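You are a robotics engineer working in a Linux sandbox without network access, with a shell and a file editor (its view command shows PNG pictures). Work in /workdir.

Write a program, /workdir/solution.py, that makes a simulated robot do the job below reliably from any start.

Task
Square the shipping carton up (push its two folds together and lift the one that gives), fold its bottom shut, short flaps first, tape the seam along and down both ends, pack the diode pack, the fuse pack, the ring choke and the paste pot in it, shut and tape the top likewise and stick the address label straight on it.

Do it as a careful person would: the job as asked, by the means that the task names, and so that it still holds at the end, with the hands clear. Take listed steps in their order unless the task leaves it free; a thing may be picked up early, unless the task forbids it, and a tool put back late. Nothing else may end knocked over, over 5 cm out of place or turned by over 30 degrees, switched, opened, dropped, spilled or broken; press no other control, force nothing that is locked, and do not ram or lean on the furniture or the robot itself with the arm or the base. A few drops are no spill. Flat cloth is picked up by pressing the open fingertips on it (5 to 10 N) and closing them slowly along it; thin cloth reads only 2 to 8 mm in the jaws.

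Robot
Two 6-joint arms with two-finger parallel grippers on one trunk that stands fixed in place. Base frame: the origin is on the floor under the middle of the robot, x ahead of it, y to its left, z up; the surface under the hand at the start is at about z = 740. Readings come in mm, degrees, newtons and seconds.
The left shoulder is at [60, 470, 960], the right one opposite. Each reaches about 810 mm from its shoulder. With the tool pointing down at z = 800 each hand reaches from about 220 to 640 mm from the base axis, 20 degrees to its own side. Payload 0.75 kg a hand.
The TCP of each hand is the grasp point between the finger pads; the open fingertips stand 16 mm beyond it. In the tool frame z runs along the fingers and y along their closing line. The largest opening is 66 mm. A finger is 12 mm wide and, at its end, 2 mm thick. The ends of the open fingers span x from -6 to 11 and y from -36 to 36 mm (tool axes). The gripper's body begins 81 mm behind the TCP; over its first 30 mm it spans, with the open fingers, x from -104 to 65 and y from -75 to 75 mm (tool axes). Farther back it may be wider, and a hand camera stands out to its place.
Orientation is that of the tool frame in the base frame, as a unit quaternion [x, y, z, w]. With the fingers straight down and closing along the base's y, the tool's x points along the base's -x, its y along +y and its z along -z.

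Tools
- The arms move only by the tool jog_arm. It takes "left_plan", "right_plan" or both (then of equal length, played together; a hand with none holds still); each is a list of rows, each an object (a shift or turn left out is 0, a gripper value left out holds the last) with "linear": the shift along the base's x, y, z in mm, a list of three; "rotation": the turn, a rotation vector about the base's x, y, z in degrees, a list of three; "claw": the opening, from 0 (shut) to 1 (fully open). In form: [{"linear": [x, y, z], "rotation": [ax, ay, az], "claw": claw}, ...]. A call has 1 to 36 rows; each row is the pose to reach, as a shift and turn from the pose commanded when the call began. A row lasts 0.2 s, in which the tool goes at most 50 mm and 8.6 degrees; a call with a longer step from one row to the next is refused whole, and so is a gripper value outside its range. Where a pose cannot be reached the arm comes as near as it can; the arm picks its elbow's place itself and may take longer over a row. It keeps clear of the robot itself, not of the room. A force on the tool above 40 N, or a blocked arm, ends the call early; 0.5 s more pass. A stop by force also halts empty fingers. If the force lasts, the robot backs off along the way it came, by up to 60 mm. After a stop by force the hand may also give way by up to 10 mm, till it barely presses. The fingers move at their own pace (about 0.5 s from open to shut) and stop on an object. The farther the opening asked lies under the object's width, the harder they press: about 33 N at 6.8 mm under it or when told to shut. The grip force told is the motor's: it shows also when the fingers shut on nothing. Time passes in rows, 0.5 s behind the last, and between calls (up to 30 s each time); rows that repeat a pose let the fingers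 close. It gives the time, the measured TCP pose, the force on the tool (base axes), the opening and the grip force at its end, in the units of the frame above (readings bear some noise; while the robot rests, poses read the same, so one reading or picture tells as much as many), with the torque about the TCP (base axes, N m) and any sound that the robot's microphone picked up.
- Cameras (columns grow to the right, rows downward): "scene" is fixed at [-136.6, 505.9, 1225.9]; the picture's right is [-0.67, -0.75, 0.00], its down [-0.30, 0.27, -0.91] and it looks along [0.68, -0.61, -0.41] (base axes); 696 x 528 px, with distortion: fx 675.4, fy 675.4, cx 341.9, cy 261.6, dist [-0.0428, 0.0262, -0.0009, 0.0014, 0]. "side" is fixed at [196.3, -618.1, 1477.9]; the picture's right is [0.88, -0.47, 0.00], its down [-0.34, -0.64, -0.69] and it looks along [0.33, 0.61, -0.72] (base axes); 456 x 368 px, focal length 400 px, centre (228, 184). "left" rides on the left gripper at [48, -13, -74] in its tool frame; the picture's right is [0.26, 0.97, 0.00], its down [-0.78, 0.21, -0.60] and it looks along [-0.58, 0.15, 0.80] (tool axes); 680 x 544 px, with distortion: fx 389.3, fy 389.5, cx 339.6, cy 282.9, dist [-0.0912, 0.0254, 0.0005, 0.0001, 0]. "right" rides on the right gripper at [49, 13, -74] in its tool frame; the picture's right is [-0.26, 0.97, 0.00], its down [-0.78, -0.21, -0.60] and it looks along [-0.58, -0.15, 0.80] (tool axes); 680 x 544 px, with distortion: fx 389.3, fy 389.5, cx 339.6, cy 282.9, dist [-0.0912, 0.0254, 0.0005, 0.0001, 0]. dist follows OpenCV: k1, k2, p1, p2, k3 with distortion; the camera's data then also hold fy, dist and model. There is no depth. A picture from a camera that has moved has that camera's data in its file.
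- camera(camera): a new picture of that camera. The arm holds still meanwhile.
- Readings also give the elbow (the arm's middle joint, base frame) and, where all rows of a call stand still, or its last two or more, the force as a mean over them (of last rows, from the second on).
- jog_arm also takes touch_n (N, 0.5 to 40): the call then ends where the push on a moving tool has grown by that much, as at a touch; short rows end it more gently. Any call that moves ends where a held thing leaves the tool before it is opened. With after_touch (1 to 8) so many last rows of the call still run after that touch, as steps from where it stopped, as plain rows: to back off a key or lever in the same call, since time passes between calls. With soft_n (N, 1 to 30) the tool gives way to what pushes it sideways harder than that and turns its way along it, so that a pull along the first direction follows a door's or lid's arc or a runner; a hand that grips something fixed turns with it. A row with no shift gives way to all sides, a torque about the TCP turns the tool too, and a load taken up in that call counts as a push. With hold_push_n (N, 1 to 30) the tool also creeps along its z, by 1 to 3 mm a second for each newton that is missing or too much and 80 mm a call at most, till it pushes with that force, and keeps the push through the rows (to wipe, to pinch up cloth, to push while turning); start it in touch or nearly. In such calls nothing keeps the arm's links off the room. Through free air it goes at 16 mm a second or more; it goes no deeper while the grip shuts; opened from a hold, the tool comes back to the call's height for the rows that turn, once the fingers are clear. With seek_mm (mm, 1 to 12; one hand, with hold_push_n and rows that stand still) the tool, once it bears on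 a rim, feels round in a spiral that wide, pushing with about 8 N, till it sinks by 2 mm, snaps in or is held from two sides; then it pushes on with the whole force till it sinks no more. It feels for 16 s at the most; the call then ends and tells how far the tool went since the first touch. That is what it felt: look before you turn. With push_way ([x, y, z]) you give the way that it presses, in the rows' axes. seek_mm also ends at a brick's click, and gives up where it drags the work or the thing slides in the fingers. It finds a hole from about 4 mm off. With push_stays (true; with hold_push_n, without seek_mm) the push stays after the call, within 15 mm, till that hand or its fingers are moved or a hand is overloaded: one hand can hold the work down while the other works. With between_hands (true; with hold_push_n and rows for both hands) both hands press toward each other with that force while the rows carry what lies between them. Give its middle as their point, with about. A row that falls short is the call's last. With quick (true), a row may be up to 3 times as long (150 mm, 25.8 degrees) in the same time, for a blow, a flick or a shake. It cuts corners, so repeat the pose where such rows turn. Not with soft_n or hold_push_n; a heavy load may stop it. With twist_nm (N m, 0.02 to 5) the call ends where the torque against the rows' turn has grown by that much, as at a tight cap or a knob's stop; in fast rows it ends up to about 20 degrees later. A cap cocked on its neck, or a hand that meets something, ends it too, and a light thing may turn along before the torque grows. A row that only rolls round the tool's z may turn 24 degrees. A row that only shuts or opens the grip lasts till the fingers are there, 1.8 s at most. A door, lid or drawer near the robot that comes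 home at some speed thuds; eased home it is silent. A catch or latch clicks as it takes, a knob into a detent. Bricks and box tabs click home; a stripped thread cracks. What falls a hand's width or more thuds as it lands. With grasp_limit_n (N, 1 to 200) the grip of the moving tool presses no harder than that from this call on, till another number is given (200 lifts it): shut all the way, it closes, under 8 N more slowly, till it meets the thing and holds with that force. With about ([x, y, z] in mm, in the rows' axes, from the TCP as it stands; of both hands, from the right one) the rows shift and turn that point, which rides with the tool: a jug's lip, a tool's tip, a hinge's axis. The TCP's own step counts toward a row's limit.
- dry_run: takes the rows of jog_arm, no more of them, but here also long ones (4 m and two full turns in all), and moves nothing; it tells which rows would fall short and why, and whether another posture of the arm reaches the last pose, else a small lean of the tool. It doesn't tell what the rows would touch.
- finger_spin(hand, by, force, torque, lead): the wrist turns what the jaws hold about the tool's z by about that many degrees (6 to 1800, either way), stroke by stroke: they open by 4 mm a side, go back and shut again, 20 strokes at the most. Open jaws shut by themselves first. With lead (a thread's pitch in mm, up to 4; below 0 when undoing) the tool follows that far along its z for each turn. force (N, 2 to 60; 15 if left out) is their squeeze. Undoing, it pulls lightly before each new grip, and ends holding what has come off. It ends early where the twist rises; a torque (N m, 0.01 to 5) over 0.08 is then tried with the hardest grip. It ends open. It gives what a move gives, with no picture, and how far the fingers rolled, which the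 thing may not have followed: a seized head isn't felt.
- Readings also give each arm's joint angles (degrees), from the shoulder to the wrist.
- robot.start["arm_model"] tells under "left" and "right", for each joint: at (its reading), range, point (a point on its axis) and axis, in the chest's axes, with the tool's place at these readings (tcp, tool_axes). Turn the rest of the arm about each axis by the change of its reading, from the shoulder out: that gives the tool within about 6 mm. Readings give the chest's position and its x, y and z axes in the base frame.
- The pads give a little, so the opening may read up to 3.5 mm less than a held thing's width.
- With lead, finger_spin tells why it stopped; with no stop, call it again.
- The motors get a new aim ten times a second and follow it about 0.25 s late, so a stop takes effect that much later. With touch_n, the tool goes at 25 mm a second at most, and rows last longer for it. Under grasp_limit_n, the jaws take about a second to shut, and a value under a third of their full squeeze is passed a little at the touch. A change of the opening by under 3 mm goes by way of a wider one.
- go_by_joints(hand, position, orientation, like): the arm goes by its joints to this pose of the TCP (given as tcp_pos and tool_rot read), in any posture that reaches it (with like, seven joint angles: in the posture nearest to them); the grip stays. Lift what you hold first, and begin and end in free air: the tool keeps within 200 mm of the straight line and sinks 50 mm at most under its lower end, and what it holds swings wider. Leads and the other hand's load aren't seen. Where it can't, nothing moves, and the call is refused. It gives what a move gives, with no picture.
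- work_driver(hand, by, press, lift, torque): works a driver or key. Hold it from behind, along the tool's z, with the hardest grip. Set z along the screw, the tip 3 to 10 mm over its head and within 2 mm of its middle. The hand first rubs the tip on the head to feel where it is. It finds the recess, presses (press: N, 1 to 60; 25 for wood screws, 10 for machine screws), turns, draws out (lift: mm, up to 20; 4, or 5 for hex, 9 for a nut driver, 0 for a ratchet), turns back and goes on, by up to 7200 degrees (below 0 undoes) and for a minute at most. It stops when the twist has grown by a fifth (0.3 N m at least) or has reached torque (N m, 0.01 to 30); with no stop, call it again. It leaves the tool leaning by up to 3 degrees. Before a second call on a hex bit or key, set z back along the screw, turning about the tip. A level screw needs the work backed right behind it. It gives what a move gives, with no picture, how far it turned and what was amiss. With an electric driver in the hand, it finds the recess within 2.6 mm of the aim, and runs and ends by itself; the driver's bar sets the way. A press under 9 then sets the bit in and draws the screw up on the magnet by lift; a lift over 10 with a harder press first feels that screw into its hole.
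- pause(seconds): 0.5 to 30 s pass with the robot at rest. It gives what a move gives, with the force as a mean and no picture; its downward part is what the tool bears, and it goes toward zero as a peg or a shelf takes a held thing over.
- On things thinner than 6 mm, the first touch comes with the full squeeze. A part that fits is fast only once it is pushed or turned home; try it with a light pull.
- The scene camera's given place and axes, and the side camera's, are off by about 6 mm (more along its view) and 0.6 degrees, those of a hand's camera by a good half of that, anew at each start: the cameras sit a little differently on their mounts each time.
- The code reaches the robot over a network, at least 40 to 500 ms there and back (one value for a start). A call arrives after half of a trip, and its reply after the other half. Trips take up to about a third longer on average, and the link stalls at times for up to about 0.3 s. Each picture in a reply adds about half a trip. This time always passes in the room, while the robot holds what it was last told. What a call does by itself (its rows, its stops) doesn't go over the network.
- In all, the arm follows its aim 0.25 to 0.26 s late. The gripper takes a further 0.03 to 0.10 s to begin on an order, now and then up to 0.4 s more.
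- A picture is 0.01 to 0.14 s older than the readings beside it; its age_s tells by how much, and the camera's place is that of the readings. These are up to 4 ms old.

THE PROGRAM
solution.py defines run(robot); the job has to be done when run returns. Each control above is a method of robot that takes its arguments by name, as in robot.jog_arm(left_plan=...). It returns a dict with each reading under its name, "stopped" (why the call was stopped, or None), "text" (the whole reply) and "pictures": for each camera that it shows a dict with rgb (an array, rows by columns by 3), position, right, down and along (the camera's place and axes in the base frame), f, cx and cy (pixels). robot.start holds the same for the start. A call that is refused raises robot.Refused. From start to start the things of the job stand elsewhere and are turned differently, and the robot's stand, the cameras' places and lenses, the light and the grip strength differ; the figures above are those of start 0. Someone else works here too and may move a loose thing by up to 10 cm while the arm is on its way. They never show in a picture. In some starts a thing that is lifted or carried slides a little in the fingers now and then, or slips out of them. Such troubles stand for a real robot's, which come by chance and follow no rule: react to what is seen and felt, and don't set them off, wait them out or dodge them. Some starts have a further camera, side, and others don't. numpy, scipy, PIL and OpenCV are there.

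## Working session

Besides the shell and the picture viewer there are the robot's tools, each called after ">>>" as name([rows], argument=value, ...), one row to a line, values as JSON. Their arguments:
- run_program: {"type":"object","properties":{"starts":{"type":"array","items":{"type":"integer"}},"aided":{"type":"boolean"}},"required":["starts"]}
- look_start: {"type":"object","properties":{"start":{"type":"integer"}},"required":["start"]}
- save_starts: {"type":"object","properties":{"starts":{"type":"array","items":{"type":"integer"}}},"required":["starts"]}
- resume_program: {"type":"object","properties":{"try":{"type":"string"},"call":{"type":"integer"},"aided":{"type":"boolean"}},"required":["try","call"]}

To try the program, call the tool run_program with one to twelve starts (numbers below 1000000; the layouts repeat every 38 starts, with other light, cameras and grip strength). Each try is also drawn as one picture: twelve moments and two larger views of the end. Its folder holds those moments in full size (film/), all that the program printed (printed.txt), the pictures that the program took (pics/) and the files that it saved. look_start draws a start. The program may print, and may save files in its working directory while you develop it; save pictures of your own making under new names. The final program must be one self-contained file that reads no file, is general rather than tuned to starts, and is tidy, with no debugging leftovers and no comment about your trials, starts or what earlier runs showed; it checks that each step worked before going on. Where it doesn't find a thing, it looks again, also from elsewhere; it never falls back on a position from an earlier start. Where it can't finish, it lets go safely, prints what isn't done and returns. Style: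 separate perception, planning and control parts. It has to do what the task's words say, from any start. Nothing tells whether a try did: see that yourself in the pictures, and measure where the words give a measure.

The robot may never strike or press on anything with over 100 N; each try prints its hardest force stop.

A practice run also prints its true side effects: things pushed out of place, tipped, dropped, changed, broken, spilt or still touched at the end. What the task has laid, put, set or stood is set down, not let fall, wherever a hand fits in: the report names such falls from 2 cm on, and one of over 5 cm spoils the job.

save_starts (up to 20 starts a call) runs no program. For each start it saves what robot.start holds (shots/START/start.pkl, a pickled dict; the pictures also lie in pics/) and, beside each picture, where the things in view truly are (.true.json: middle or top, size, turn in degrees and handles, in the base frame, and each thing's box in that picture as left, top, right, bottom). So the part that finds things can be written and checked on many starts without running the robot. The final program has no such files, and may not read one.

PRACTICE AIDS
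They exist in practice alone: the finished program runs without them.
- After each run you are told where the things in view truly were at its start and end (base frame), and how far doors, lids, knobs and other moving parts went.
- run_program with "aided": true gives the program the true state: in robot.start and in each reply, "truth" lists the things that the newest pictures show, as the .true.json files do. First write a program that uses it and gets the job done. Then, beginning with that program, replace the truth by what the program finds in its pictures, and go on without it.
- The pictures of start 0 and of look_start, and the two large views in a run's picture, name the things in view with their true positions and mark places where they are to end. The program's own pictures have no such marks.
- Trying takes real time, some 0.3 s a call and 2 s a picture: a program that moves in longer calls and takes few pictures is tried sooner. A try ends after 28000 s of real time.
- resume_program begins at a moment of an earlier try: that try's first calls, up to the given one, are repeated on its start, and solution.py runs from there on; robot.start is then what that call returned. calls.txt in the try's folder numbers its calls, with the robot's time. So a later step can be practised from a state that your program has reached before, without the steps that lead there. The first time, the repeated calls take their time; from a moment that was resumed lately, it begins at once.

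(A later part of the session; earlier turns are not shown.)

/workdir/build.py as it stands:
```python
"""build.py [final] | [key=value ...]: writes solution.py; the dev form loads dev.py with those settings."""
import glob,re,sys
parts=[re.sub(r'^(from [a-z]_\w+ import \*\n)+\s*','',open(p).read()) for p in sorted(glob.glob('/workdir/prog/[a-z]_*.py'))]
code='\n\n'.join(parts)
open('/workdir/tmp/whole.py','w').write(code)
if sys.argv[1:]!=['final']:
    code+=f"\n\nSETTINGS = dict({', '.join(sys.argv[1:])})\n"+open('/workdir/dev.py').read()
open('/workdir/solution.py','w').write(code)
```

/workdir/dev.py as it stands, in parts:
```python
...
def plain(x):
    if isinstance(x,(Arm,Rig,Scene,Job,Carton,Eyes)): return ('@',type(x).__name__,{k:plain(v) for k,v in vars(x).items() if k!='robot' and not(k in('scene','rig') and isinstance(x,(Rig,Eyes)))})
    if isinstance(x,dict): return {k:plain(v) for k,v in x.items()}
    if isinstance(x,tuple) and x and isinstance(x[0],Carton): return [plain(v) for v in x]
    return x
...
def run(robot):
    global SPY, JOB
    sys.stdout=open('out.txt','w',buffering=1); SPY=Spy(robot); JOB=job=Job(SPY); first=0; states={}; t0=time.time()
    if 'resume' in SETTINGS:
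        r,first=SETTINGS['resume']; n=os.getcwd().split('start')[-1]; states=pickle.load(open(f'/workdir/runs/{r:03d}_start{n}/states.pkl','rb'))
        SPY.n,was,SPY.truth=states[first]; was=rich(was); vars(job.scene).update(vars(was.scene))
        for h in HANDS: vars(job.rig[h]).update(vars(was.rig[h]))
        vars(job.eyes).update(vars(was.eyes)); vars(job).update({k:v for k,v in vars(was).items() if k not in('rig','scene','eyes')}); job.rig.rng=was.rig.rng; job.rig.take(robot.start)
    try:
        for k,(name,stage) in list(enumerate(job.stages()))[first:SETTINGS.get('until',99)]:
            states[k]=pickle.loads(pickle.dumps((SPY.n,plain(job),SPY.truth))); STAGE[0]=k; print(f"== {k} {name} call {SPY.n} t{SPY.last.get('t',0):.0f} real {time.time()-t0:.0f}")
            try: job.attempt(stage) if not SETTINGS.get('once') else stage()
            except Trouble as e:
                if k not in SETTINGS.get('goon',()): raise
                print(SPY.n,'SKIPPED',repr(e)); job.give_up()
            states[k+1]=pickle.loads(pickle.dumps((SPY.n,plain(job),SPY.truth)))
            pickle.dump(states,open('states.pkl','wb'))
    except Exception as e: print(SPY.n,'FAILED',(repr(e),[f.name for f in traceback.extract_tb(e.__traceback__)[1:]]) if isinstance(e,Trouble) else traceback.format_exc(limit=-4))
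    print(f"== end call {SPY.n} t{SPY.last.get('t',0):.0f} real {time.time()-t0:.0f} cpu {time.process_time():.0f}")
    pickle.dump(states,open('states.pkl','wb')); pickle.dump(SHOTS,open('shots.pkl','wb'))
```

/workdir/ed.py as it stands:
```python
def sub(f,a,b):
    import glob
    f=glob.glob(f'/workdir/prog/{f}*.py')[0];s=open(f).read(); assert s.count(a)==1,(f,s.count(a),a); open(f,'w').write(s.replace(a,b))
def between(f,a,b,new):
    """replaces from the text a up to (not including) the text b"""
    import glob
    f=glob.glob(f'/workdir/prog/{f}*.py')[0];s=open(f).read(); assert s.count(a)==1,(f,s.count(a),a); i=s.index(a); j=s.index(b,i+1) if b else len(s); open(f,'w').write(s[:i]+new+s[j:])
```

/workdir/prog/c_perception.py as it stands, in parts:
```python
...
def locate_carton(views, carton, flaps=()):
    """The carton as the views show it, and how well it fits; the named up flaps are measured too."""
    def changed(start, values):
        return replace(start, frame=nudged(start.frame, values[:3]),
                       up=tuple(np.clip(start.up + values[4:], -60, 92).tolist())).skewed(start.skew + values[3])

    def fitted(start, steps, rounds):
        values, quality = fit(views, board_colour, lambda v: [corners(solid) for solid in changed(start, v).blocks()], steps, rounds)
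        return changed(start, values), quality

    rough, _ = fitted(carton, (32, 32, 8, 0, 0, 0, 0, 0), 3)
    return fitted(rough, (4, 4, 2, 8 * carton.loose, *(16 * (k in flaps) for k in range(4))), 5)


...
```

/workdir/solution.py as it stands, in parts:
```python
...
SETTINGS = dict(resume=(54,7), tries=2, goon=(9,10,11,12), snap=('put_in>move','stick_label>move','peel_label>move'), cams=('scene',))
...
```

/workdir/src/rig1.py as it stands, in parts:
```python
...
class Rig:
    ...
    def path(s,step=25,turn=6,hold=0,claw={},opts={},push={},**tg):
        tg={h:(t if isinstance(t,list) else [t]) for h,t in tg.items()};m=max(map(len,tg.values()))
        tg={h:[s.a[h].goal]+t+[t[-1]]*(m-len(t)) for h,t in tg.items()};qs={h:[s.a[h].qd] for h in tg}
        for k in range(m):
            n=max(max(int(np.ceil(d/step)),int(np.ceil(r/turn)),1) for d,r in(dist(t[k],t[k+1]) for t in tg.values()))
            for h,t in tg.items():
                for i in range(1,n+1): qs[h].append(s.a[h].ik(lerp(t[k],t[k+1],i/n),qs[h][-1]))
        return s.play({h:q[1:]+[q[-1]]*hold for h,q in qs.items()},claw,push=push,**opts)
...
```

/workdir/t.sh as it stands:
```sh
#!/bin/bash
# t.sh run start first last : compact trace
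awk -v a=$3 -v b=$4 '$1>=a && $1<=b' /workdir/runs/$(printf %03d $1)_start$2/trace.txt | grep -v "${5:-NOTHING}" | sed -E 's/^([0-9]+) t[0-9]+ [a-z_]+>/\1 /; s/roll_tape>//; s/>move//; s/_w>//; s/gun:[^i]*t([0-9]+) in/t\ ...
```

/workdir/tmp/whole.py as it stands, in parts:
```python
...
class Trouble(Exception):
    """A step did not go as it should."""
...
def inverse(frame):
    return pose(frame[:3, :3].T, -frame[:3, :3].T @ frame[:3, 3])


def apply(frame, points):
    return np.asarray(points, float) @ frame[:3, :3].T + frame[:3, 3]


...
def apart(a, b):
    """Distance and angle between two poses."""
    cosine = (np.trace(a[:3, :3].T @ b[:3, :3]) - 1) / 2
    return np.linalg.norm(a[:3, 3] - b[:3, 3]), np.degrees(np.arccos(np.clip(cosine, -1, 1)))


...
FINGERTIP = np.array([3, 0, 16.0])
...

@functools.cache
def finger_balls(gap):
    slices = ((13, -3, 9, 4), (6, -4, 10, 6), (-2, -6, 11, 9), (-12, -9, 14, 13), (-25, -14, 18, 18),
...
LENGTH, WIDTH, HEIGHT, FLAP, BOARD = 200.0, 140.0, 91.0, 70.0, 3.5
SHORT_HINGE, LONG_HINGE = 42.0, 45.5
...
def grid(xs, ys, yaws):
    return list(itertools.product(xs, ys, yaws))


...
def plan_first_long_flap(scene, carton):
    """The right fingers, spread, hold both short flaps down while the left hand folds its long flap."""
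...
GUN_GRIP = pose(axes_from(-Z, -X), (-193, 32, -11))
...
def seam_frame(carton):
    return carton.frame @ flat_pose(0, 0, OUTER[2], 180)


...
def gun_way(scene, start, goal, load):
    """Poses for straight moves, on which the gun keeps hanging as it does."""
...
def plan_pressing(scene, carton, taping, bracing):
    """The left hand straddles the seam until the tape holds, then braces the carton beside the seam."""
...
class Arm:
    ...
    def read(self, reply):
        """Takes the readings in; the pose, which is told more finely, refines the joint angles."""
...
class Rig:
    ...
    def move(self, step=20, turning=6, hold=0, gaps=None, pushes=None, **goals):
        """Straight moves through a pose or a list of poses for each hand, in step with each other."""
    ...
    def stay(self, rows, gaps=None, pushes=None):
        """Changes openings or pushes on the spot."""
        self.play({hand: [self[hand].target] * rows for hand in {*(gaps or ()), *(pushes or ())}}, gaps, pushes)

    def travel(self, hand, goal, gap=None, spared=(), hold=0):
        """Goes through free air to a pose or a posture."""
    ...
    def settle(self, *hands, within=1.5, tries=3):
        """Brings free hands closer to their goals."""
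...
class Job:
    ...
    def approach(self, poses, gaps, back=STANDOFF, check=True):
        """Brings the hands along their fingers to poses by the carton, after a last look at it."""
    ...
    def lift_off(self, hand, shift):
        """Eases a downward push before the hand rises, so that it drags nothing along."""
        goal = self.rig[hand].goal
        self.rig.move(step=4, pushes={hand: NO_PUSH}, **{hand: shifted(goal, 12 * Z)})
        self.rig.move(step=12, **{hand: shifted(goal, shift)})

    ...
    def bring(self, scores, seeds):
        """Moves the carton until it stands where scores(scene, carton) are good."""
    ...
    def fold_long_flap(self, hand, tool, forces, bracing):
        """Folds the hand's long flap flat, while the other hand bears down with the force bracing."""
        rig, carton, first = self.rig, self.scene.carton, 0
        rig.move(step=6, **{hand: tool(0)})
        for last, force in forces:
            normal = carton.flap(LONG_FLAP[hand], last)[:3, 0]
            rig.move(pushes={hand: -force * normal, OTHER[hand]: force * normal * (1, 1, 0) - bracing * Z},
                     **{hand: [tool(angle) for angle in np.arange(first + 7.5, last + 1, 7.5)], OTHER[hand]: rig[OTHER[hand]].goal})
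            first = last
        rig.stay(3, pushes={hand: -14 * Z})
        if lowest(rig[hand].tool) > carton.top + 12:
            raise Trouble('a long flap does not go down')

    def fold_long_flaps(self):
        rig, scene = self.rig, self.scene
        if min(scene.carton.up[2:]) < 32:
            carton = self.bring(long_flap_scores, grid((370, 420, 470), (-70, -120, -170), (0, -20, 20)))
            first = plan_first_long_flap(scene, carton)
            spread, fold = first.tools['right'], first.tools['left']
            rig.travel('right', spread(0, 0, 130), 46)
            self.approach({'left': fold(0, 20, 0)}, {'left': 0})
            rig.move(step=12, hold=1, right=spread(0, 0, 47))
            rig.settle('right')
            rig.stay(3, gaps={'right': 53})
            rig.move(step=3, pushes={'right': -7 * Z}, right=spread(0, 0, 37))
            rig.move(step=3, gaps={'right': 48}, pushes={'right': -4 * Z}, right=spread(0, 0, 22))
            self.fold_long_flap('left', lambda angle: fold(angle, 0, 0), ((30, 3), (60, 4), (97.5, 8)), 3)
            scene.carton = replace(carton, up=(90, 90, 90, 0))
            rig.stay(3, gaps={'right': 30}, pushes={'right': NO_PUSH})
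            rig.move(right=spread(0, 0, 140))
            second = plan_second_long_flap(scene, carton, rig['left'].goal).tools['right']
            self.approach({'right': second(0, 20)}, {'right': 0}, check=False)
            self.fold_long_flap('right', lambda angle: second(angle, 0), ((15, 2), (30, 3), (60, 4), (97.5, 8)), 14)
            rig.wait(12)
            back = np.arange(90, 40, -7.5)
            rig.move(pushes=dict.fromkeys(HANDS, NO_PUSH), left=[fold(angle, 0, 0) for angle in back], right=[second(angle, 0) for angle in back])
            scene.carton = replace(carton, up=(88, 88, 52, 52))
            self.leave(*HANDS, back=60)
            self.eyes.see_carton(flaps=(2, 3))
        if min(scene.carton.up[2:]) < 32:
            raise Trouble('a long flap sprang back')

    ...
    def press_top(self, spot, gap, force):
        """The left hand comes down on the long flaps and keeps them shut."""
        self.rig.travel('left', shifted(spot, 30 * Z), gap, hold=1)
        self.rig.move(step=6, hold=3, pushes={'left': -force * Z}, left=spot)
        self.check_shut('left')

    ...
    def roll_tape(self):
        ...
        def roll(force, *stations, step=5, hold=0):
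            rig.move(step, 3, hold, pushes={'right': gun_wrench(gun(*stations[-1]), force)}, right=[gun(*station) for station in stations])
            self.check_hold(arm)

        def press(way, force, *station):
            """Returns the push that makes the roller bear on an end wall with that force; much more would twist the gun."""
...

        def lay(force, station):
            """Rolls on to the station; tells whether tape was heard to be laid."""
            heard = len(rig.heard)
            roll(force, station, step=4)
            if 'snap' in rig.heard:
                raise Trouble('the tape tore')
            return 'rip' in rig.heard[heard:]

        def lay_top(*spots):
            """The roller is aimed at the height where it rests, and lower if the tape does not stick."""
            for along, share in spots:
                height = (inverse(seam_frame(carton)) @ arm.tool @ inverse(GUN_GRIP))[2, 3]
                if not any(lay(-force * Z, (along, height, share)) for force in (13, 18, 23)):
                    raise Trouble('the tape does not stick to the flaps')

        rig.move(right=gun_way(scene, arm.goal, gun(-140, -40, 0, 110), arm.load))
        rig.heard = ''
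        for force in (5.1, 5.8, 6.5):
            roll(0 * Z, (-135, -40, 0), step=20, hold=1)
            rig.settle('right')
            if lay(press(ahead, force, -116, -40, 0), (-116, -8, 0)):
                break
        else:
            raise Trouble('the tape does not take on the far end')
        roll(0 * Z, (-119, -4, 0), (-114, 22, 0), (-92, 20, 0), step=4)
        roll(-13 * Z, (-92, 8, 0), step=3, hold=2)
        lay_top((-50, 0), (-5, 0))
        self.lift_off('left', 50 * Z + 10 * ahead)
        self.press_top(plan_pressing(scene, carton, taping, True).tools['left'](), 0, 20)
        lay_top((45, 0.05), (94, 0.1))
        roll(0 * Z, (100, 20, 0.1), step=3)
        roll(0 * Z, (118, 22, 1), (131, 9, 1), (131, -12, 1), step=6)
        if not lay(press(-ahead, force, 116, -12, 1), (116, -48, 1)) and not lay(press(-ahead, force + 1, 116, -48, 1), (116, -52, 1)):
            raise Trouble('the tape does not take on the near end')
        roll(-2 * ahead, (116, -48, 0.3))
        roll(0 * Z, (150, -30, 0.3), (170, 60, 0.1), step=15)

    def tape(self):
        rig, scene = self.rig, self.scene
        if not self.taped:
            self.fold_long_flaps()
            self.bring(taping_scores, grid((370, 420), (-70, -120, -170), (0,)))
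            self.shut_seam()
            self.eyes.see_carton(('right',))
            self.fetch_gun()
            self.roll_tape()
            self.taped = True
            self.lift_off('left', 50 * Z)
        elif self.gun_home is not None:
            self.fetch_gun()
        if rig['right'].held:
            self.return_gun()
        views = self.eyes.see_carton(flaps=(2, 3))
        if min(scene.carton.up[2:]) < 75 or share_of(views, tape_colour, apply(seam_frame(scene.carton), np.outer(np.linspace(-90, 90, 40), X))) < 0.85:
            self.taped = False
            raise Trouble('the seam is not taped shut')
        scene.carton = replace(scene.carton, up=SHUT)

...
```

```bash
cd /workdir && ./t.sh 66 0 610 640 travel; echo; ./t.sh 66 0 664 690 travel; echo; ./t.sh 66 0 740 764 travel; echo; ./t.sh 66 0 256 268 travel
```

```text
611 approach |l [423 -53 887] e[-1 0 2] F[-6 8 4] g0.0/25 ltf=75 rtf=68 c[421 -228 787]y177t90 
612 approach>settle |l [425 -54 884] e[1 -1 -1] F[-8 8 3] g0.0/25 ltf=75 rtf=68 c[421 -228 787]y177t90 
613 move |r [423 -171 835] e[0 -1 -2] F[1 0 4] g46.1/0 ltf=75 rtf=68 c[421 -228 787]y177t90 
614 settle |r [423 -169 836] e[0 0 -1] F[9 8 -4] g46.1/0 ltf=75 rtf=68 c[421 -228 787]y177t90 
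615 stay |r [423 -169 838] e[1 1 2] F[8 5 0] g52.3/0 ltf=73 rtf=66 c[419 -228 787]y177t90 
616 move |r [424 -169 833] e[1 0 6] F[2 2 14] g48.2/0 ltf=78 rtf=72 c[419 -228 787]y177t90 
617 move |r [423 -169 820] e[0 0 9] F[-4 -2 20] g38.0/0 ltf=78 rtf=75 c[417 -228 787]y176t90 
618 fold_long_flap |l [425 -72 883] e[2 1 -2] F[-6 7 4] g0.0/25 ltf=78 rtf=76 c[417 -227 787]y176t90 
619 fold_long_flap |l [443 -88 883] e[19 13 2] F[-9 21 9] g0.0/25 |r [430 -176 820] e[7 -6 8] F[1 -6 16] g38.1/0 btf=8 ltf=78 rtf=76 c[421 -234 787]y172t90 
620 fold_long_flap |l [458 -102 879] e[34 18 14] F[-9 23 15] g0.0/25 |r [436 -184 819] e[13 -14 8] F[0 -10 17] g37.1/0 btf=13 ltf=78 rtf=76 c[423 -241 787]y168t90 
621 fold_long_flap |l [475 -105 857] e[51 25 20] F[-3 19 18] g0.0/25 |r [439 -187 818] e[16 -18 7] F[-2 -9 15] g36.5/0 btf=14 ltf=79 rtf=77 c[424 -244 787]y167t90 
622 fold_long_flap>stay |l [477 -101 844] e[53 29 8] F[3 10 13] g0.0/25 btf=13 ltf=79 rtf=77 c[424 -244 787]y167t90 
623 stay |r [431 -183 810] e[9 -13 -1] F[0 -6 4] g28.2/0 ltf=82 rtf=78 c[413 -253 787]y165t90 
624 move |r [421 -181 929] e[-2 1 0] F[2 1 -6] g30.7/0 ltf=75 rtf=68 c[391 -283 787]y170t90 
626 approach |r [420 -248 889] e[-2 -3 -2] F[2 -1 3] g0.2/23 ltf=75 rtf=68 c[391 -283 787]y170t90 
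627 approach>settle |r [424 -242 893] e[2 2 2] F[-8 -2 1] g0.2/22 ltf=75 rtf=68 c[391 -283 787]y170t90 
628 approach>settle |r [418 -244 889] e[-3 1 -2] F[7 2 -1] g0.2/22 ltf=75 rtf=68 c[391 -283 787]y170t90 
629 approach>settle |r [422 -245 893] e[1 0 2] F[2 2 -6] g0.2/22 ltf=75 rtf=68 c[391 -283 787]y170t90 
630 fold_long_flap |r [424 -226 892] e[3 -1 1] F[-6 -2 1] g0.2/23 ltf=75 rtf=68 c[391 -283 787]y170t90 
631 fold_long_flap |r [422 -207 892] e[1 3 2] F[-7 -3 2] g0.2/22 |l [418 -130 818] e[-5 0 -18] F[-4 6 4] g0.0/25 ltf=75 rtf=68 c[390 -283 787]y170t90 
632 fold_long_flap |r [423 -192 887] e[1 3 2] F[-7 -3 2] g0.2/23 |l [418 -130 819] e[-5 0 -18] F[4 -2 2] g0.0/25 ltf=75 rtf=68 c[390 -283 787]y170t90 
633 fold_long_flap |r [424 -170 873] e[2 3 6] F[-7 -4 9] g0.2/23 |l [417 -130 818] e[-6 1 -18] F[-5 6 2] g0.0/25 ftf=4 ltf=75 rtf=68 c[390 -283 787]y170t90 
634 fold_long_flap |r [436 -164 873] e[0 0 0] F[-3 -1 1] g0.2/0 |l [420 -127 817] e[0 0 0] F[-3 3 1] g0.0/25 ftf=7 ltf=75 rtf=68 c[395 -281 787]y170t90 
635 withdraw>stay |r [436 -164 873] e[0 0 0] F[0 -1 1] g0.2/0 ftf=7 ltf=75 rtf=68 c[395 -281 787]y170t90 
636 withdraw |r [434 -164 917] e[-1 0 -1] F[0 1 -6] g0.2/0 ltf=75 rtf=68 c[395 -281 787]y170t90 
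637 withdraw>stay |l [421 -127 817] e[0 0 0] F[-4 3 1] g0.0/25 ltf=75 rtf=68 c[395 -281 787]y170t90 
638 withdraw |l [418 -126 856] e[-2 1 -6] F[1 -2 -7] g0.0/25 ltf=75 rtf=68 c[395 -281 787]y170t90 

664 approach>settle |l [405 -75 884] e[-1 -1 -1] F[5 -5 0] g0.1/25 ltf=75 rtf=68 c[406 -250 787]y-180t90 
665 approach>settle |l [406 -74 883] e[0 1 -2] F[4 -6 -5] g0.1/26 ltf=75 rtf=68 c[406 -250 787]y-180t90 
666 approach>settle |l [408 -74 886] e[2 0 1] F[2 -2 -7] g0.1/26 ltf=75 rtf=68 c[406 -250 787]y-180t90 
667 move |r [408 -191 836] e[-1 0 -1] F[0 0 4] g46.0/0 ltf=75 rtf=68 c[406 -250 787]y-180t90 
668 stay |r [408 -191 835] e[-1 0 -1] F[0 -2 5] g50.8/0 ltf=75 rtf=68 c[405 -250 787]y-180t90 
669 move |r [409 -191 828] e[0 0 2] F[-4 -4 12] g46.5/0 ltf=81 rtf=74 c[405 -250 787]y-180t90 
670 move |r [409 -192 810] e[0 -1 -1] F[3 0 6] g42.4/0 ltf=96 c[403 -251 787]y180t90 
671 fold_long_flap |l [410 -92 891] e[2 2 6] F[-6 9 3] g0.1/26 ltf=97 c[403 -251 788]y180t90 
672 fold_long_flap |l [412 -120 887] e[4 2 7] F[-10 14 6] g0.1/26 |r [408 -193 808] e[-1 -2 -3] F[4 0 4] g42.6/0 btf=22 ltf=98 c[403 -252 787]y179t90 
673 fold_long_flap |l [412 -141 874] e[4 1 9] F[-8 13 7] g0.1/26 |r [409 -193 808] e[-1 -2 -3] F[6 0 4] g42.6/0 btf=46 ltf=98 c[403 -252 787]y179t90 
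674 fold_long_flap |l [414 -151 843] e[6 1 7] F[-3 6 8] g0.1/25 |r [409 -193 808] e[-1 -2 -3] F[-1 0 4] g42.6/0 btf=86 ltf=98 c[403 -252 787]y179t90 
675 fold_long_flap>stay |l [414 -151 839] e[5 1 3] F[-5 6 10] g0.1/25 ltf=98 c[403 -252 787]y179t90 
676 stay |r [408 -193 808] e[-1 -2 -3] F[-2 -2 2] g30.0/0 c[403 -252 787]y179t90 
677 move |r [410 -203 931] e[1 1 2] F[1 2 -5] g30.0/0 c[403 -252 787]y179t90 
679 approach |r [410 -265 889] e[-1 1 -2] F[-1 0 3] g0.4/26 c[403 -252 787]y179t90 
680 approach>settle |r [411 -267 893] e[0 -1 2] F[9 3 -3] g0.4/26 c[403 -252 787]y179t90 
681 approach>settle |r [412 -267 890] e[1 -1 -1] F[0 -1 3] g0.4/26 c[403 -252 787]y179t90 
682 approach>settle |r [410 -266 890] e[-1 0 -1] F[-1 0 -3] g0.4/26 c[403 -252 787]y179t90 
683 fold_long_flap |r [412 -247 892] e[1 -1 1] F[-7 -2 1] g0.4/25 c[403 -252 787]y179t90 
684 fold_long_flap |r [413 -236 890] e[3 -5 0] F[-7 -7 3] g0.4/26 |l [409 -154 839] e[0 -2 3] F[3 -3 9] g0.1/26 ftf=12 c[403 -252 788]y179t90 
685 fold_long_flap |r [413 -222 886] e[3 -5 1] F[-7 -9 4] g0.4/26 |l [408 -155 839] e[-1 -3 3] F[5 -5 7] g0.1/27 ftf=25 c[403 -252 788]y179t90 
686 fold_long_flap |r [414 -197 866] e[5 -3 0] F[-4 -7 5] g0.4/26 |l [407 -155 839] e[-1 -3 3] F[-2 2 9] g0.1/26 ftf=57 c[404 -251 787]y180t90 
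687 fold_long_flap |r [413 -188 835] e[4 -3 3] F[4 -2 11] g0.4/26 |l [411 -152 839] e[3 0 3] F[-2 3 8] g0.1/26 c[404 -251 787]y180t90 
688 fold_long_flap>stay |r [413 -188 835] e[4 -3 3] F[2 -2 16] g0.4/26 c[404 -251 787]y180t90 
690 move |l [409 -132 871] e[1 1 -3] F[10 -13 -7] g0.1/26 |r [410 -203 878] e[0 1 1] F[8 5 -4] g0.4/25 btf=52 ftf=53 c[404 -251 787]y180t90 

740 roll |r [571 -120 1002] e[-2 2 6] F[-14 -4 -1] g20.3/33 c[423 -229 787]y180t90 t90 tool[-50 15 -21] M0.08
741 settle |r [575 -126 998] e[2 -4 1] F[2 0 0] g20.3/33 c[423 -229 787]y180t90 t90 tool[-49 15 -21] M0.11
742 settle |r [573 -122 995] e[-1 0 -1] F[-2 0 -2] g20.3/33 c[423 -229 787]y180t90 t90 tool[-50 15 -21] M0.05
743 press>roll |r [555 -123 988] e[1 -1 -8] F[13 3 -9] g19.9/34 c[423 -229 787]y180t90 t91 tool[-49 15 -21] M-0.88 heard: rip
744 lay>roll |r [557 -123 1020] e[3 0 -9] F[8 0 -12] g19.9/33 c[423 -229 787]y180t90 t91 tool[-49 16 -20] M-0.75 heard: rip
745 roll |r [531 -121 1047] e[0 2 -9] F[16 2 -9] g19.9/33 c[423 -229 787]y180t90 t91 tool[-50 15 -20] M0.07
746 roll |r [529 -122 1043] e[-1 1 -2] F[-5 -1 10] g19.8/33 c[423 -229 787]y180t90 t91 tool[-50 15 -20] M0.31 heard: rip
747 lay_top><genexpr>>lay>roll |r [491 -124 1043] e[3 -2 0] F[9 2 6] g19.8/33 c[423 -229 787]y180t90 t90 tool[-49 15 -20] M-0.04 heard: rip, rip
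748 lay_top><genexpr>>lay>roll |r [446 -125 1043] e[2 -2 1] F[8 1 4] g19.8/33 c[423 -229 787]y180t90 t90 tool[-49 15 -19] M-0.07 heard: rip, rip
749 lift_off |l [374 -148 847] e[-1 2 -7] F[3 -7 -5] g66.0/0 c[423 -229 787]y180t90 t90 tool[-50 15 -19] M-0.04
750 lift_off |l [366 -149 886] e[1 1 -6] F[1 -4 -7] g66.0/0 c[423 -229 787]y180t90 t90 tool[-49 14 -19] M-0.01
752 press_top |l [412 -94 836] e[-1 4 -5] F[-6 11 15] g0.1/26 c[423 -229 787]y180t90 t90 tool[-49 15 -19] M-0.02
753 lay_top><genexpr>>lay>roll |r [385 -125 1043] e[1 -2 0] F[8 1 4] g19.8/33 c[423 -229 787]y180t90 t90 tool[-49 15 -18] M-0.07 heard: rip, rip
754 lay_top><genexpr>>lay>roll |r [327 -124 1043] e[1 -1 0] F[7 2 3] g19.8/33 c[423 -229 787]y180t90 t90 tool[-49 15 -17] M-0.13 heard: rip, rip
755 roll |r [319 -122 1049] e[-1 1 -8] F[5 3 -9] g19.8/33 c[423 -229 787]y180t90 t89 tool[-49 15 -18] M0.10
757 roll |r [141 -125 948] e[-2 -1 -9] F[-1 1 3] g19.8/33 c[423 -230 787]y180t90 t89 tool[-47 16 -15] M0.30
758 press>roll |r [161 -124 948] e[3 1 -9] F[-1 0 -8] g19.8/33 c[423 -230 787]y180t90 t88 tool[-47 16 -16] M0.57
759 press>roll |r [162 -124 950] e[4 1 -7] F[-2 1 1] g20.1/33 c[423 -230 787]y180t90 t89 tool[-48 16 -16] M0.87 heard: rip
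760 press>roll |r [163 -124 951] e[5 0 -6] F[-5 -3 3] g20.2/33 c[423 -230 787]y180t90 t89 tool[-48 15 -16] M0.92
761 press>roll |r [163 -124 950] e[5 0 -7] F[-8 -2 4] g20.3/33 c[423 -230 787]y180t90 t89 tool[-48 14 -16] M1.02
762 lay>roll |r [163 -124 915] e[5 0 -6] F[-7 -2 5] g20.2/33 c[424 -230 787]y180t90 t89 tool[-48 14 -17] M0.98 heard: rip, snap, rip
763 withdraw |r [130 -123 941] e[-2 0 -5] F[3 2 -16] g20.2/32 c[424 -230 787]y180t90 t89 tool[-49 14 -16] M0.26
764 withdraw |r [130 -122 986] e[-2 1 -5] F[2 0 -14] g20.2/33 c[424 -230 787]y180t90 t89 tool[-48 15 -15] M0.31

256 roll |r [114 -119 1008] e[-3 -1 1] F[-1 0 3] g20.1/33 c[399 -243 856]y-3t90 t89 tool[-47 16 -14] M0.40
257 press>roll |r [131 -119 1009] e[-1 0 1] F[-4 -2 -4] g20.1/33 c[399 -243 856]y-3t90 t89 tool[-47 17 -15] M0.51 heard: rip
258 press>roll |r [133 -119 1010] e[0 0 3] F[-5 -4 2] g20.1/33 c[399 -243 856]y-3t90 t90 tool[-47 16 -15] M0.77
259 press>roll |r [133 -119 1009] e[0 0 2] F[-6 3 -12] g20.2/33 c[400 -243 856]y-3t90 t89 tool[-47 16 -15] M0.89
260 press>roll |r [135 -119 1009] e[2 0 1] F[-6 -1 -3] g20.2/33 c[403 -244 856]y-2t90 t89 tool[-47 16 -16] M0.79
261 press>roll |r [146 -122 1011] e[13 -3 4] F[-2 -4 -2] g20.2/33 c[405 -245 856]y-2t90 t90 tool[-48 16 -15] M0.08 heard: rip
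262 press>roll |r [152 -122 1008] e[19 -4 1] F[1 0 -10] g20.2/33 c[405 -245 856]y-2t90 t89 tool[-48 15 -16] M0.36
263 lay>roll |r [156 -123 980] e[23 -4 9] F[0 2 7] g20.1/33 c[405 -245 856]y-2t90 t91 tool[-47 17 -16] M-0.80 heard: rip
264 roll |r [253 -128 1075] e[5 -3 25] F[-3 -3 6] g22.4/33 c[405 -244 856]y-2t90 t89 tool[-43 23 -19] M-1.34 heard: rip, rip
265 roll |r [234 -125 1168] e[-1 -1 5] F[3 1 -10] g19.7/33 c[405 -244 856]y-2t90 t89 tool[-49 15 -17] M0.18 heard: rip, snap
266 lift_off |l [402 -109 916] e[0 -1 -5] F[2 -5 -5] g0.2/26 c[405 -242 856]y-2t90 t89 tool[-49 15 -18] M0.16
267 lift_off |l [403 -109 951] e[1 -1 -7] F[2 -3 -6] g0.2/26 c[405 -242 856]y-2t90 t89 tool[-50 15 -18] M0.17
268 return_gun |r [531 -384 999] e[-1 -2 5] F[-9 3 -1] g19.7/34 c[405 -242 856]y-2t90 t89 tool[-50 10 -22] M0.04
```

```bash
cd /workdir && cat > tmp/e1.py <<'EOF'
import sys; sys.path.insert(0,'/workdir')
from ed import *
sub('c_',"*(16 * (k in flaps) for k in range(4))","*(44 * (k in flaps) for k in range(4))")
sub('f_',"""            first = last
        rig.stay(3, pushes={hand: -14 * Z})
""","""            if apart(rig[hand].tool, rig[hand].goal)[0] > 20:
                raise Trouble('a long flap jams')
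            first = last
        rig.stay(3, pushes={hand: -14 * Z})
""")
between('f_',"    def fold_long_flaps(self):","            self.fold_long_flap('left'",'''    def wedge_short_flaps(self, spread):
        """The right fingers spread between the edges of the short flaps and take them down."""
        rig, arm = self.rig, self.rig['right']
        rig.move(step=12, hold=1, right=spread(47))
        rig.settle('right')
        rig.stay(3, gaps={'right': 54})
        for height, force in ((40, 7), (33, 10), (27, 10), (23, 10), (22, 14), (22, 18), (22, 21)):
            rig.move(step=3, hold=1, pushes={'right': -force * Z}, right=spread(height))
            tip = apply(inverse(self.scene.carton.frame) @ arm.tool, FINGERTIP)[2]
            if tip + wedge_depth(LENGTH - 2 * FLAP, arm.gap) < SHORT_HINGE - 0.5:
                return rig.move(hold=1, pushes={'right': -6 * Z}, right=spread(tip))
        raise Trouble('the short flaps do not go down')

    def fold_long_flaps(self):
        rig, scene = self.rig, self.scene
        if min(scene.carton.up[2:]) < 32:
            carton = self.bring(long_flap_scores, grid((370, 420, 470), (-70, -120, -170), (0, -20, 20)))
            first = plan_first_long_flap(scene, carton)
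            spread, fold = functools.partial(first.tools['right'], 0, 0), first.tools['left']
            rig.travel('right', spread(130), 46)
            self.approach({'left': fold(0, 20, 0)}, {'left': 0})
            self.wedge_short_flaps(spread)
''')
sub('f_',"rig.move(right=spread(0, 0, 140))","rig.move(right=spread(140))")
sub('b_',"""@functools.cache
def body_balls""",'''def wedge_depth(width, gap):
    """How far behind their tips the tapering fingers, at that opening, fill a slot of that width."""
    return np.interp((width - gap) / 2, (2, 8, 16, 22), (0, 16, 36, 56))


@functools.cache
def body_balls''')
between('f_',"        def lay(force, station):","    def tape(self):",'''        def lay(force, station):
            """Rolls on to the station; tells whether tape was heard to be laid."""
            heard = len(rig.heard)
            roll(force, station, step=4)
            if 'snap' in rig.heard:
                raise Trouble('the tape tore')
            return 'rip' in rig.heard[heard:]

        def height():
            return (inverse(seam_frame(carton)) @ arm.tool @ inverse(GUN_GRIP))[2, 3]

        def lay_top(*spots):
            """The roller is aimed at the height where it rests, and lower if the tape does not stick."""
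            for along, share in spots:
                station = (along, height(), share)
                if not any(lay(-force * Z, station) for force in (13, 18, 23)):
                    raise Trouble('the tape does not stick to the flaps')

        def lay_near_end(force):
            """Rolls down the near wall until the tape is long enough, or is cut."""
            sag = np.clip(-9 - height(), -10, 10)
            roll(0 * Z, (131, sag - 19, 1))
            rig.heard = ''
            push = press(-ahead, force, 116, sag - 19, 1)
            for depth in (29, 39, 48):
                roll(push if 'rip' in rig.heard else push - depth / 25 * ahead, (116, sag - depth, 1), step=4)
                if 'snap' in rig.heard:
                    break
            if 'rip' not in rig.heard or height() > -33:
                raise Trouble('the tape does not take on the near end')
            if 'snap' not in rig.heard:
                roll(-2 * ahead, (116, sag - depth, 0.3))
            roll(0 * Z, (150, -30, 1 if 'snap' in rig.heard else 0.3), step=12)

        rig.move(right=gun_way(scene, arm.goal, gun(-140, -40, 0, 110), arm.load))
        rig.heard = ''
        for force in (5.1, 5.8, 6.5):
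            roll(0 * Z, (-135, -40, 0), step=20, hold=1)
            rig.settle('right')
            if lay(press(ahead, force, -116, -40, 0), (-116, -8, 0)):
                break
        else:
            raise Trouble('the tape does not take on the far end')
        roll(0 * Z, (-119, -4, 0), (-114, 22, 0), (-92, 20, 0), step=4)
        roll(-13 * Z, (-92, 8, 0), step=3, hold=2)
        lay_top((-50, 0), (-5, 0))
        self.lift_off('left', 50 * Z + 10 * ahead)
        self.press_top(plan_pressing(scene, carton, taping, True).tools['left'](), 0, 20)
        lay_top((45, 0.05), (94, 0.1))
        roll(0 * Z, (100, 20, 0.1), step=3)
        roll(0 * Z, (118, 22, 1), (131, 9, 1), (131, -9, 1), step=6, hold=1)
        lay_near_end(force)
        roll(0 * Z, (170, 60, 0.1), step=15)

''')
EOF
python tmp/e1.py && cat fake.py
```

```text
"""Offline stand-in for the robot: the arms simply go where they are told."""
import sys,pickle,time,traceback,os
os.system('cd /workdir; cp solution.py tmp/keep.py; python build.py final; cp tmp/keep.py solution.py') if __name__=='__main__' and 'nobuild' not in os.environ else 0
G={};exec(compile(open('/workdir/tmp/whole.py').read(),'/workdir/tmp/whole.py','exec'),G);globals().update({k:v for k,v in G.items() if k!='__name__'})
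np.set_printoptions(precision=1,suppress=True,linewidth=200)
LAY=pickle.load(open('/workdir/tmp/layouts.pkl','rb'))
class Fake:
    class Refused(Exception): pass
    def __init__(s,n): s.start=pickle.load(open(f'/workdir/shots/{n}/start.pkl','rb'))
COUNT=dict(calls=0,rows=0,pics=0);VERBOSE='v' in os.environ
def play(self,rows,gaps=None,pushes=None):
    n=max(map(len,rows.values()));COUNT['calls']+=(n+35)//36;COUNT['rows']+=n
    for h,w in rows.items():
        a=self[h];w=np.array(w);m=joint_margin(w).min()
        if m<-3: print('   margin',h,round(m),w[joint_margin(w).argmin()].round(),[f.name for f in traceback.extract_stack()[-5:-2]])
        tools=[a.aim(q,0,np.zeros(6)) for q in np.vstack([a.target,w])]
        d=np.max([apart(p,q) for p,q in zip(tools,tools[1:])],axis=0)
        if d[0]>48 or d[1]>8.3: print('   step',h,d,[f.name for f in traceback.extract_stack()[-5:-2]])
        a.target=w[-1];a.readings=w[-1]-a.offsets
        if gaps and h in gaps: a.opening=gaps[h];a.gap=gaps[h] or (22 if a.held and a.held[0]=='gun' else 40)
    self.heard+='rip'
def picture(self,c): COUNT['pics']+=1
def feel_down(self,*hands): self.move(**{h:shifted(self[h].goal,-6*Z) for h in hands})
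Rig.play=play;Rig.picture=picture;Rig.wait=lambda s,t:None;Rig.feel_down=feel_down
def truth(n):
    T=LAY[n];F={}
    def fr(k,z,dy=0): return flat_pose(*T[k]['centre'][:2],z,T[k]['yaw']+dy)
    F['flat carton']=fr('c',740)@pose(None,(70,0,0))
    F['label']=fr('address label',815,90) if 'address label' in T else fr('label feeder',815,90)@pose(None,(-26,0,0)) if 'label feeder' in T else flat_pose(344,214,815,0)
    have=[k for k in GOODS if k in T]
    off={'diode pack':(-42,38),'fuse pack':(55,38),'ring choke':(-45,-38),'paste pot':(50,-38)}
    F['tray']=fr('goods tray',740) if 'goods tray' in T else fr(have[0],740)@pose(None,(*(-np.array(off[have[0]])),0)) if have else flat_pose(560,200,740,-83)
    for k in GOODS: F[k]=fr(k,745) if k in T else F['tray']@pose(None,(*off[k],5))
    if 'red tape gun' in T: F['gun']=fr('red tape gun',769)@pose(None,(142.6,-47.5,0))
    else: F['gun']=flat_pose(480,min(flat_carton(F['flat carton']).points()[:,1].min()-95,-440),769,8)@pose(None,(142.6,-47.5,0))
    F['card']=[block(flat_pose(*(np.array(T['carton leaflet']['centre'][:2])-(96,0) if 'carton leaflet' in T else (680,-110)),740,0)@pose(rot_y(30)),(0,-225,-20),(40,225,305))]
    F['edge']=flat_pose({3:278,9:222,15:230,16:284,27:228,34:272}.get(n,260),-200,740,0)
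    return F
def make(n):
    F=truth(n);job=Job(Fake(n))
    def cal(): job.scene.card=F['card']
    job.calibrate=cal
    def find(self,name,near,hands,reach=130,swing=180,rise=0,distance=340,wanted=2,views=()):
        views=[];first=job.scene.carton is None
        for (side,far),hand in zip(VIEWPOINTS,itertools.cycle(hands)):
            views+=self.look(hand,apply(near,LOOKS[name].centre),side,66,distance*far)
            if len(views)>=wanted: return (F[name] if first else near),views
        raise Trouble('cannot look at '+name)
    Eyes.find=find
    G['locate']=lambda views,name,near,*a:(F[name] if job.scene.carton is None else near,1)
    G['locate_carton']=lambda views,c,*a:(c,1 if views else -1)
    G['roller_force']=lambda *a:6.4;G['find_edge']=lambda *a:F['edge'];G['giving_way']=lambda v,m:m;G['share_of']=lambda *a:1
    for k in dir(Eyes):
        if k.startswith('confirm'): setattr(Eyes,k,lambda *a,**k:COUNT.update(pics=COUNT['pics']+1))
    return job
def rich(x):
    if isinstance(x,tuple) and len(x)==3 and isinstance(x[0],str) and x[0]=='@':
        o=object.__new__(G[x[1]]); vars(o).update({k:rich(v) for k,v in x[2].items()}); return o
    if isinstance(x,dict): return {k:rich(v) for k,v in x.items()}
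    if isinstance(x,list): return [rich(v) for v in x]
    return x
def resumed(run,n,k):
    job=make(n%38);was=rich(pickle.load(open(f'/workdir/runs/{run:03d}_start{n}/states.pkl','rb'))[k][1]);vars(job.scene).update(vars(was.scene))
    for h in HANDS: vars(job.rig[h]).update(vars(was.rig[h]))
    vars(job.eyes).update(vars(was.eyes)); vars(job).update({k:v for k,v in vars(was).items() if k not in('rig','scene','eyes')});return job
def gaps(job,h):
    a=job.rig[h];c,r=arm_balls(h,a.target,a.tool_balls());o=job.rig[OTHER[h]].balls()
    return a.target.round(),{k:round(float(block_gaps(c,r,v))) for k,v in job.scene.solids().items() if block_gaps(c,r,v)<40},round(float(ball_gaps(c,r,*o)))
def where(c): return f'({c.middle[0]:.0f},{c.middle[1]:.0f},{yaw_of(c.frame):.0f})' if c is not None else ''
if __name__=='__main__':
    for k in ('drag','draw','carry'):
        def w(self,goal,f=getattr(Job,k),k=k):
            LOG.append(k+where(goal));return f(self,goal)
        setattr(Job,k,w)
    for n in map(int,sys.argv[1:]):
        job=make(n);t0=time.process_time();LOG=[]
        for k in COUNT: COUNT[k]=0
        for k,(name,stage) in enumerate(job.stages()):
            t=time.process_time()
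            try: stage()
            except Exception as e:
                print(n,'FAIL',k,name,LOG,traceback.format_exc(limit=-3) if not isinstance(e,Trouble) or VERBOSE else (e,[f.name for f in traceback.extract_tb(e.__traceback__)[1:]]));pickle.dump(G['vars'](job.scene) if 0 else 0,open('/dev/null','wb'));break
            LOG.append(f'[{k}:{time.process_time()-t:.0f}s]')
        else: print(n,'ok',' '.join(LOG),COUNT,f'{time.process_time()-t0:.0f}s')
```

```bash
cd /workdir && python - <<'EOF'
s=open('dev.py').read()
s=s.replace("            states[k]=pickle.loads(pickle.dumps((SPY.n,plain(job),SPY.truth))); STAGE","            if k not in SETTINGS.get('only',range(99)): continue\n            states[k]=pickle.loads(pickle.dumps((SPY.n,plain(job),SPY.truth))); STAGE")
open('dev.py','w').write(s)
EOF
python build.py "resume=(54,7)" "only=(7,16)" tries=2 "snap=('stick_label',)" "cams=('scene','side')" && python -c "import solution"
(nobuild=1 nohup python fake.py 5 6 11 13 15 16 3 10 12 9 34 8 > tmp/fake1.txt 2>&1 &)
```

```text
(no output)
```

>>> resume_program(try="054_start0", call=213, aided=true)

```text
start 0: the program ran to its end; ended at 877 s after 251 calls; force stops 0; side effects: none; picture: runs/067_start0/film.png
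truly, at the start (base frame, mm): shipping carton middle [476.0, -103.0, 742.0], turned -80.0 degrees; diode pack middle [593.0, 246.0, 759.0], turned -83.0 degrees; shipping carton inside top [437.0, -110.0, 813.0], turned -80.0 degrees; fuse pack middle [604.0, 150.0, 760.0], turned -83.0 degrees; ring choke middle [517.0, 240.0, 756.0], turned -83.0 degrees; paste pot middle [528.0, 146.0, 760.0], turned -83.0 degrees; address label middle [344.0, 214.0, 815.0], turned -93.0 degrees; label feeder middle [370.0, 213.0, 777.0], turned -93.0 degrees; shipping carton left bottom flap middle [395.0, -87.0, 748.0], turned to 0.0 degrees (shut 90.0, open 0.0); shipping carton front bottom flap middle [396.0, -117.0, 742.0], turned to 0.0 degrees (shut 90.0, open 0.0); shipping carton left wall middle [471.0, -74.0, 748.0], turned to 2.0 degrees (shut 90.0, open 0.0); shipping carton back bottom flap middle [419.0, -255.0, 751.0], turned to 0.0 degrees (shut 90.0, open 0.0); goods tray middle [560.0, 200.0, 746.0], turned -83.0 degrees; shipping carton left top flap middle [548.0, -61.0, 748.0], turned to 0.0 degrees (shut 90.0, open 0.0); shipping carton right bottom flap middle [428.0, -284.0, 744.0], turned to -0.0 degrees (shut 90.0, open 0.0); shipping carton back wall middle [499.0, -241.0, 751.0], turned to 178.0 degrees (shut 90.0, open 0.0)
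truly, at the end (base frame, mm): shipping carton middle [392.0, -151.0, 856.0], turned -11.0 degrees; diode pack middle [593.0, 246.0, 759.0], turned -83.0 degrees; shipping carton inside top [406.0, -81.0, 896.0], turned -11.0 degrees; fuse pack middle [604.0, 150.0, 760.0], turned -83.0 degrees; ring choke middle [517.0, 240.0, 756.0], turned -83.0 degrees; paste pot middle [528.0, 146.0, 760.0], turned -83.0 degrees; address label middle [411.0, -60.0, 904.0], turned -100.0 degrees; label feeder middle [370.0, 213.0, 777.0], turned -93.0 degrees; shipping carton front bottom flap middle [399.0, -116.0, 902.0], turned to 90.1 degrees (shut 90.0, open 0.0); red tape gun middle [465.0, -468.0, 769.0], turned 15.0 degrees; shipping carton left bottom flap middle [344.0, -70.0, 898.0], turned to 89.8 degrees (shut 90.0, open 0.0); shipping carton front top flap middle [393.0, -150.0, 775.0], turned to 1.1 degrees (shut 90.0, open 0.0); shipping carton right bottom flap middle [474.0, -92.0, 898.0], turned to 89.8 degrees (shut 90.0, open 0.0); shipping carton left wall middle [309.0, -62.0, 856.0], turned to 87.2 degrees (shut 90.0, open 0.0); shipping carton back bottom flap middle [419.0, -46.0, 902.0], turned to 90.1 degrees (shut 90.0, open 0.0); shipping carton right wall middle [509.0, -100.0, 856.0], turned to 87.2 degrees (shut 90.0, open 0.0)
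truly, parts that move: shipping carton left bottom flap turns from 90 (shut) to 0 (open) degrees: 0 at the start, 0 to 90 on the way, 89.8 at the end; shipping carton front bottom flap turns from 90 (shut) to 0 (open) degrees: 0 at the start, 0 to 90.3 on the way, 90.1 at the end; shipping carton left wall turns from 90 (shut) to 0 (open) degrees: 2 at the start, 2 to 87.3 on the way, 87.2 at the end; shipping carton back bottom flap turns from 90 (shut) to 0 (open) degrees: 0 at the start, 0 to 90.3 on the way, 90.1 at the end; shipping carton left top flap turns from 90 (shut) to 0 (open) degrees: 0 at the start, 0 to 0 on the way, 0 at the end; shipping carton right bottom flap turns from 90 (shut) to 0 (open) degrees: -0 at the start, -0 to 90 on the way, 89.8 at the end; shipping carton back wall turns from 90 (shut) to 0 (open) degrees: 178 at the start, 92.7 to 178 on the way, 92.8 at the end; shipping carton back top flap turns from 90 (shut) to 0 (open) degrees: 1.9 at the start, -1.7 to 3.5 on the way, 0.8 at the end
```

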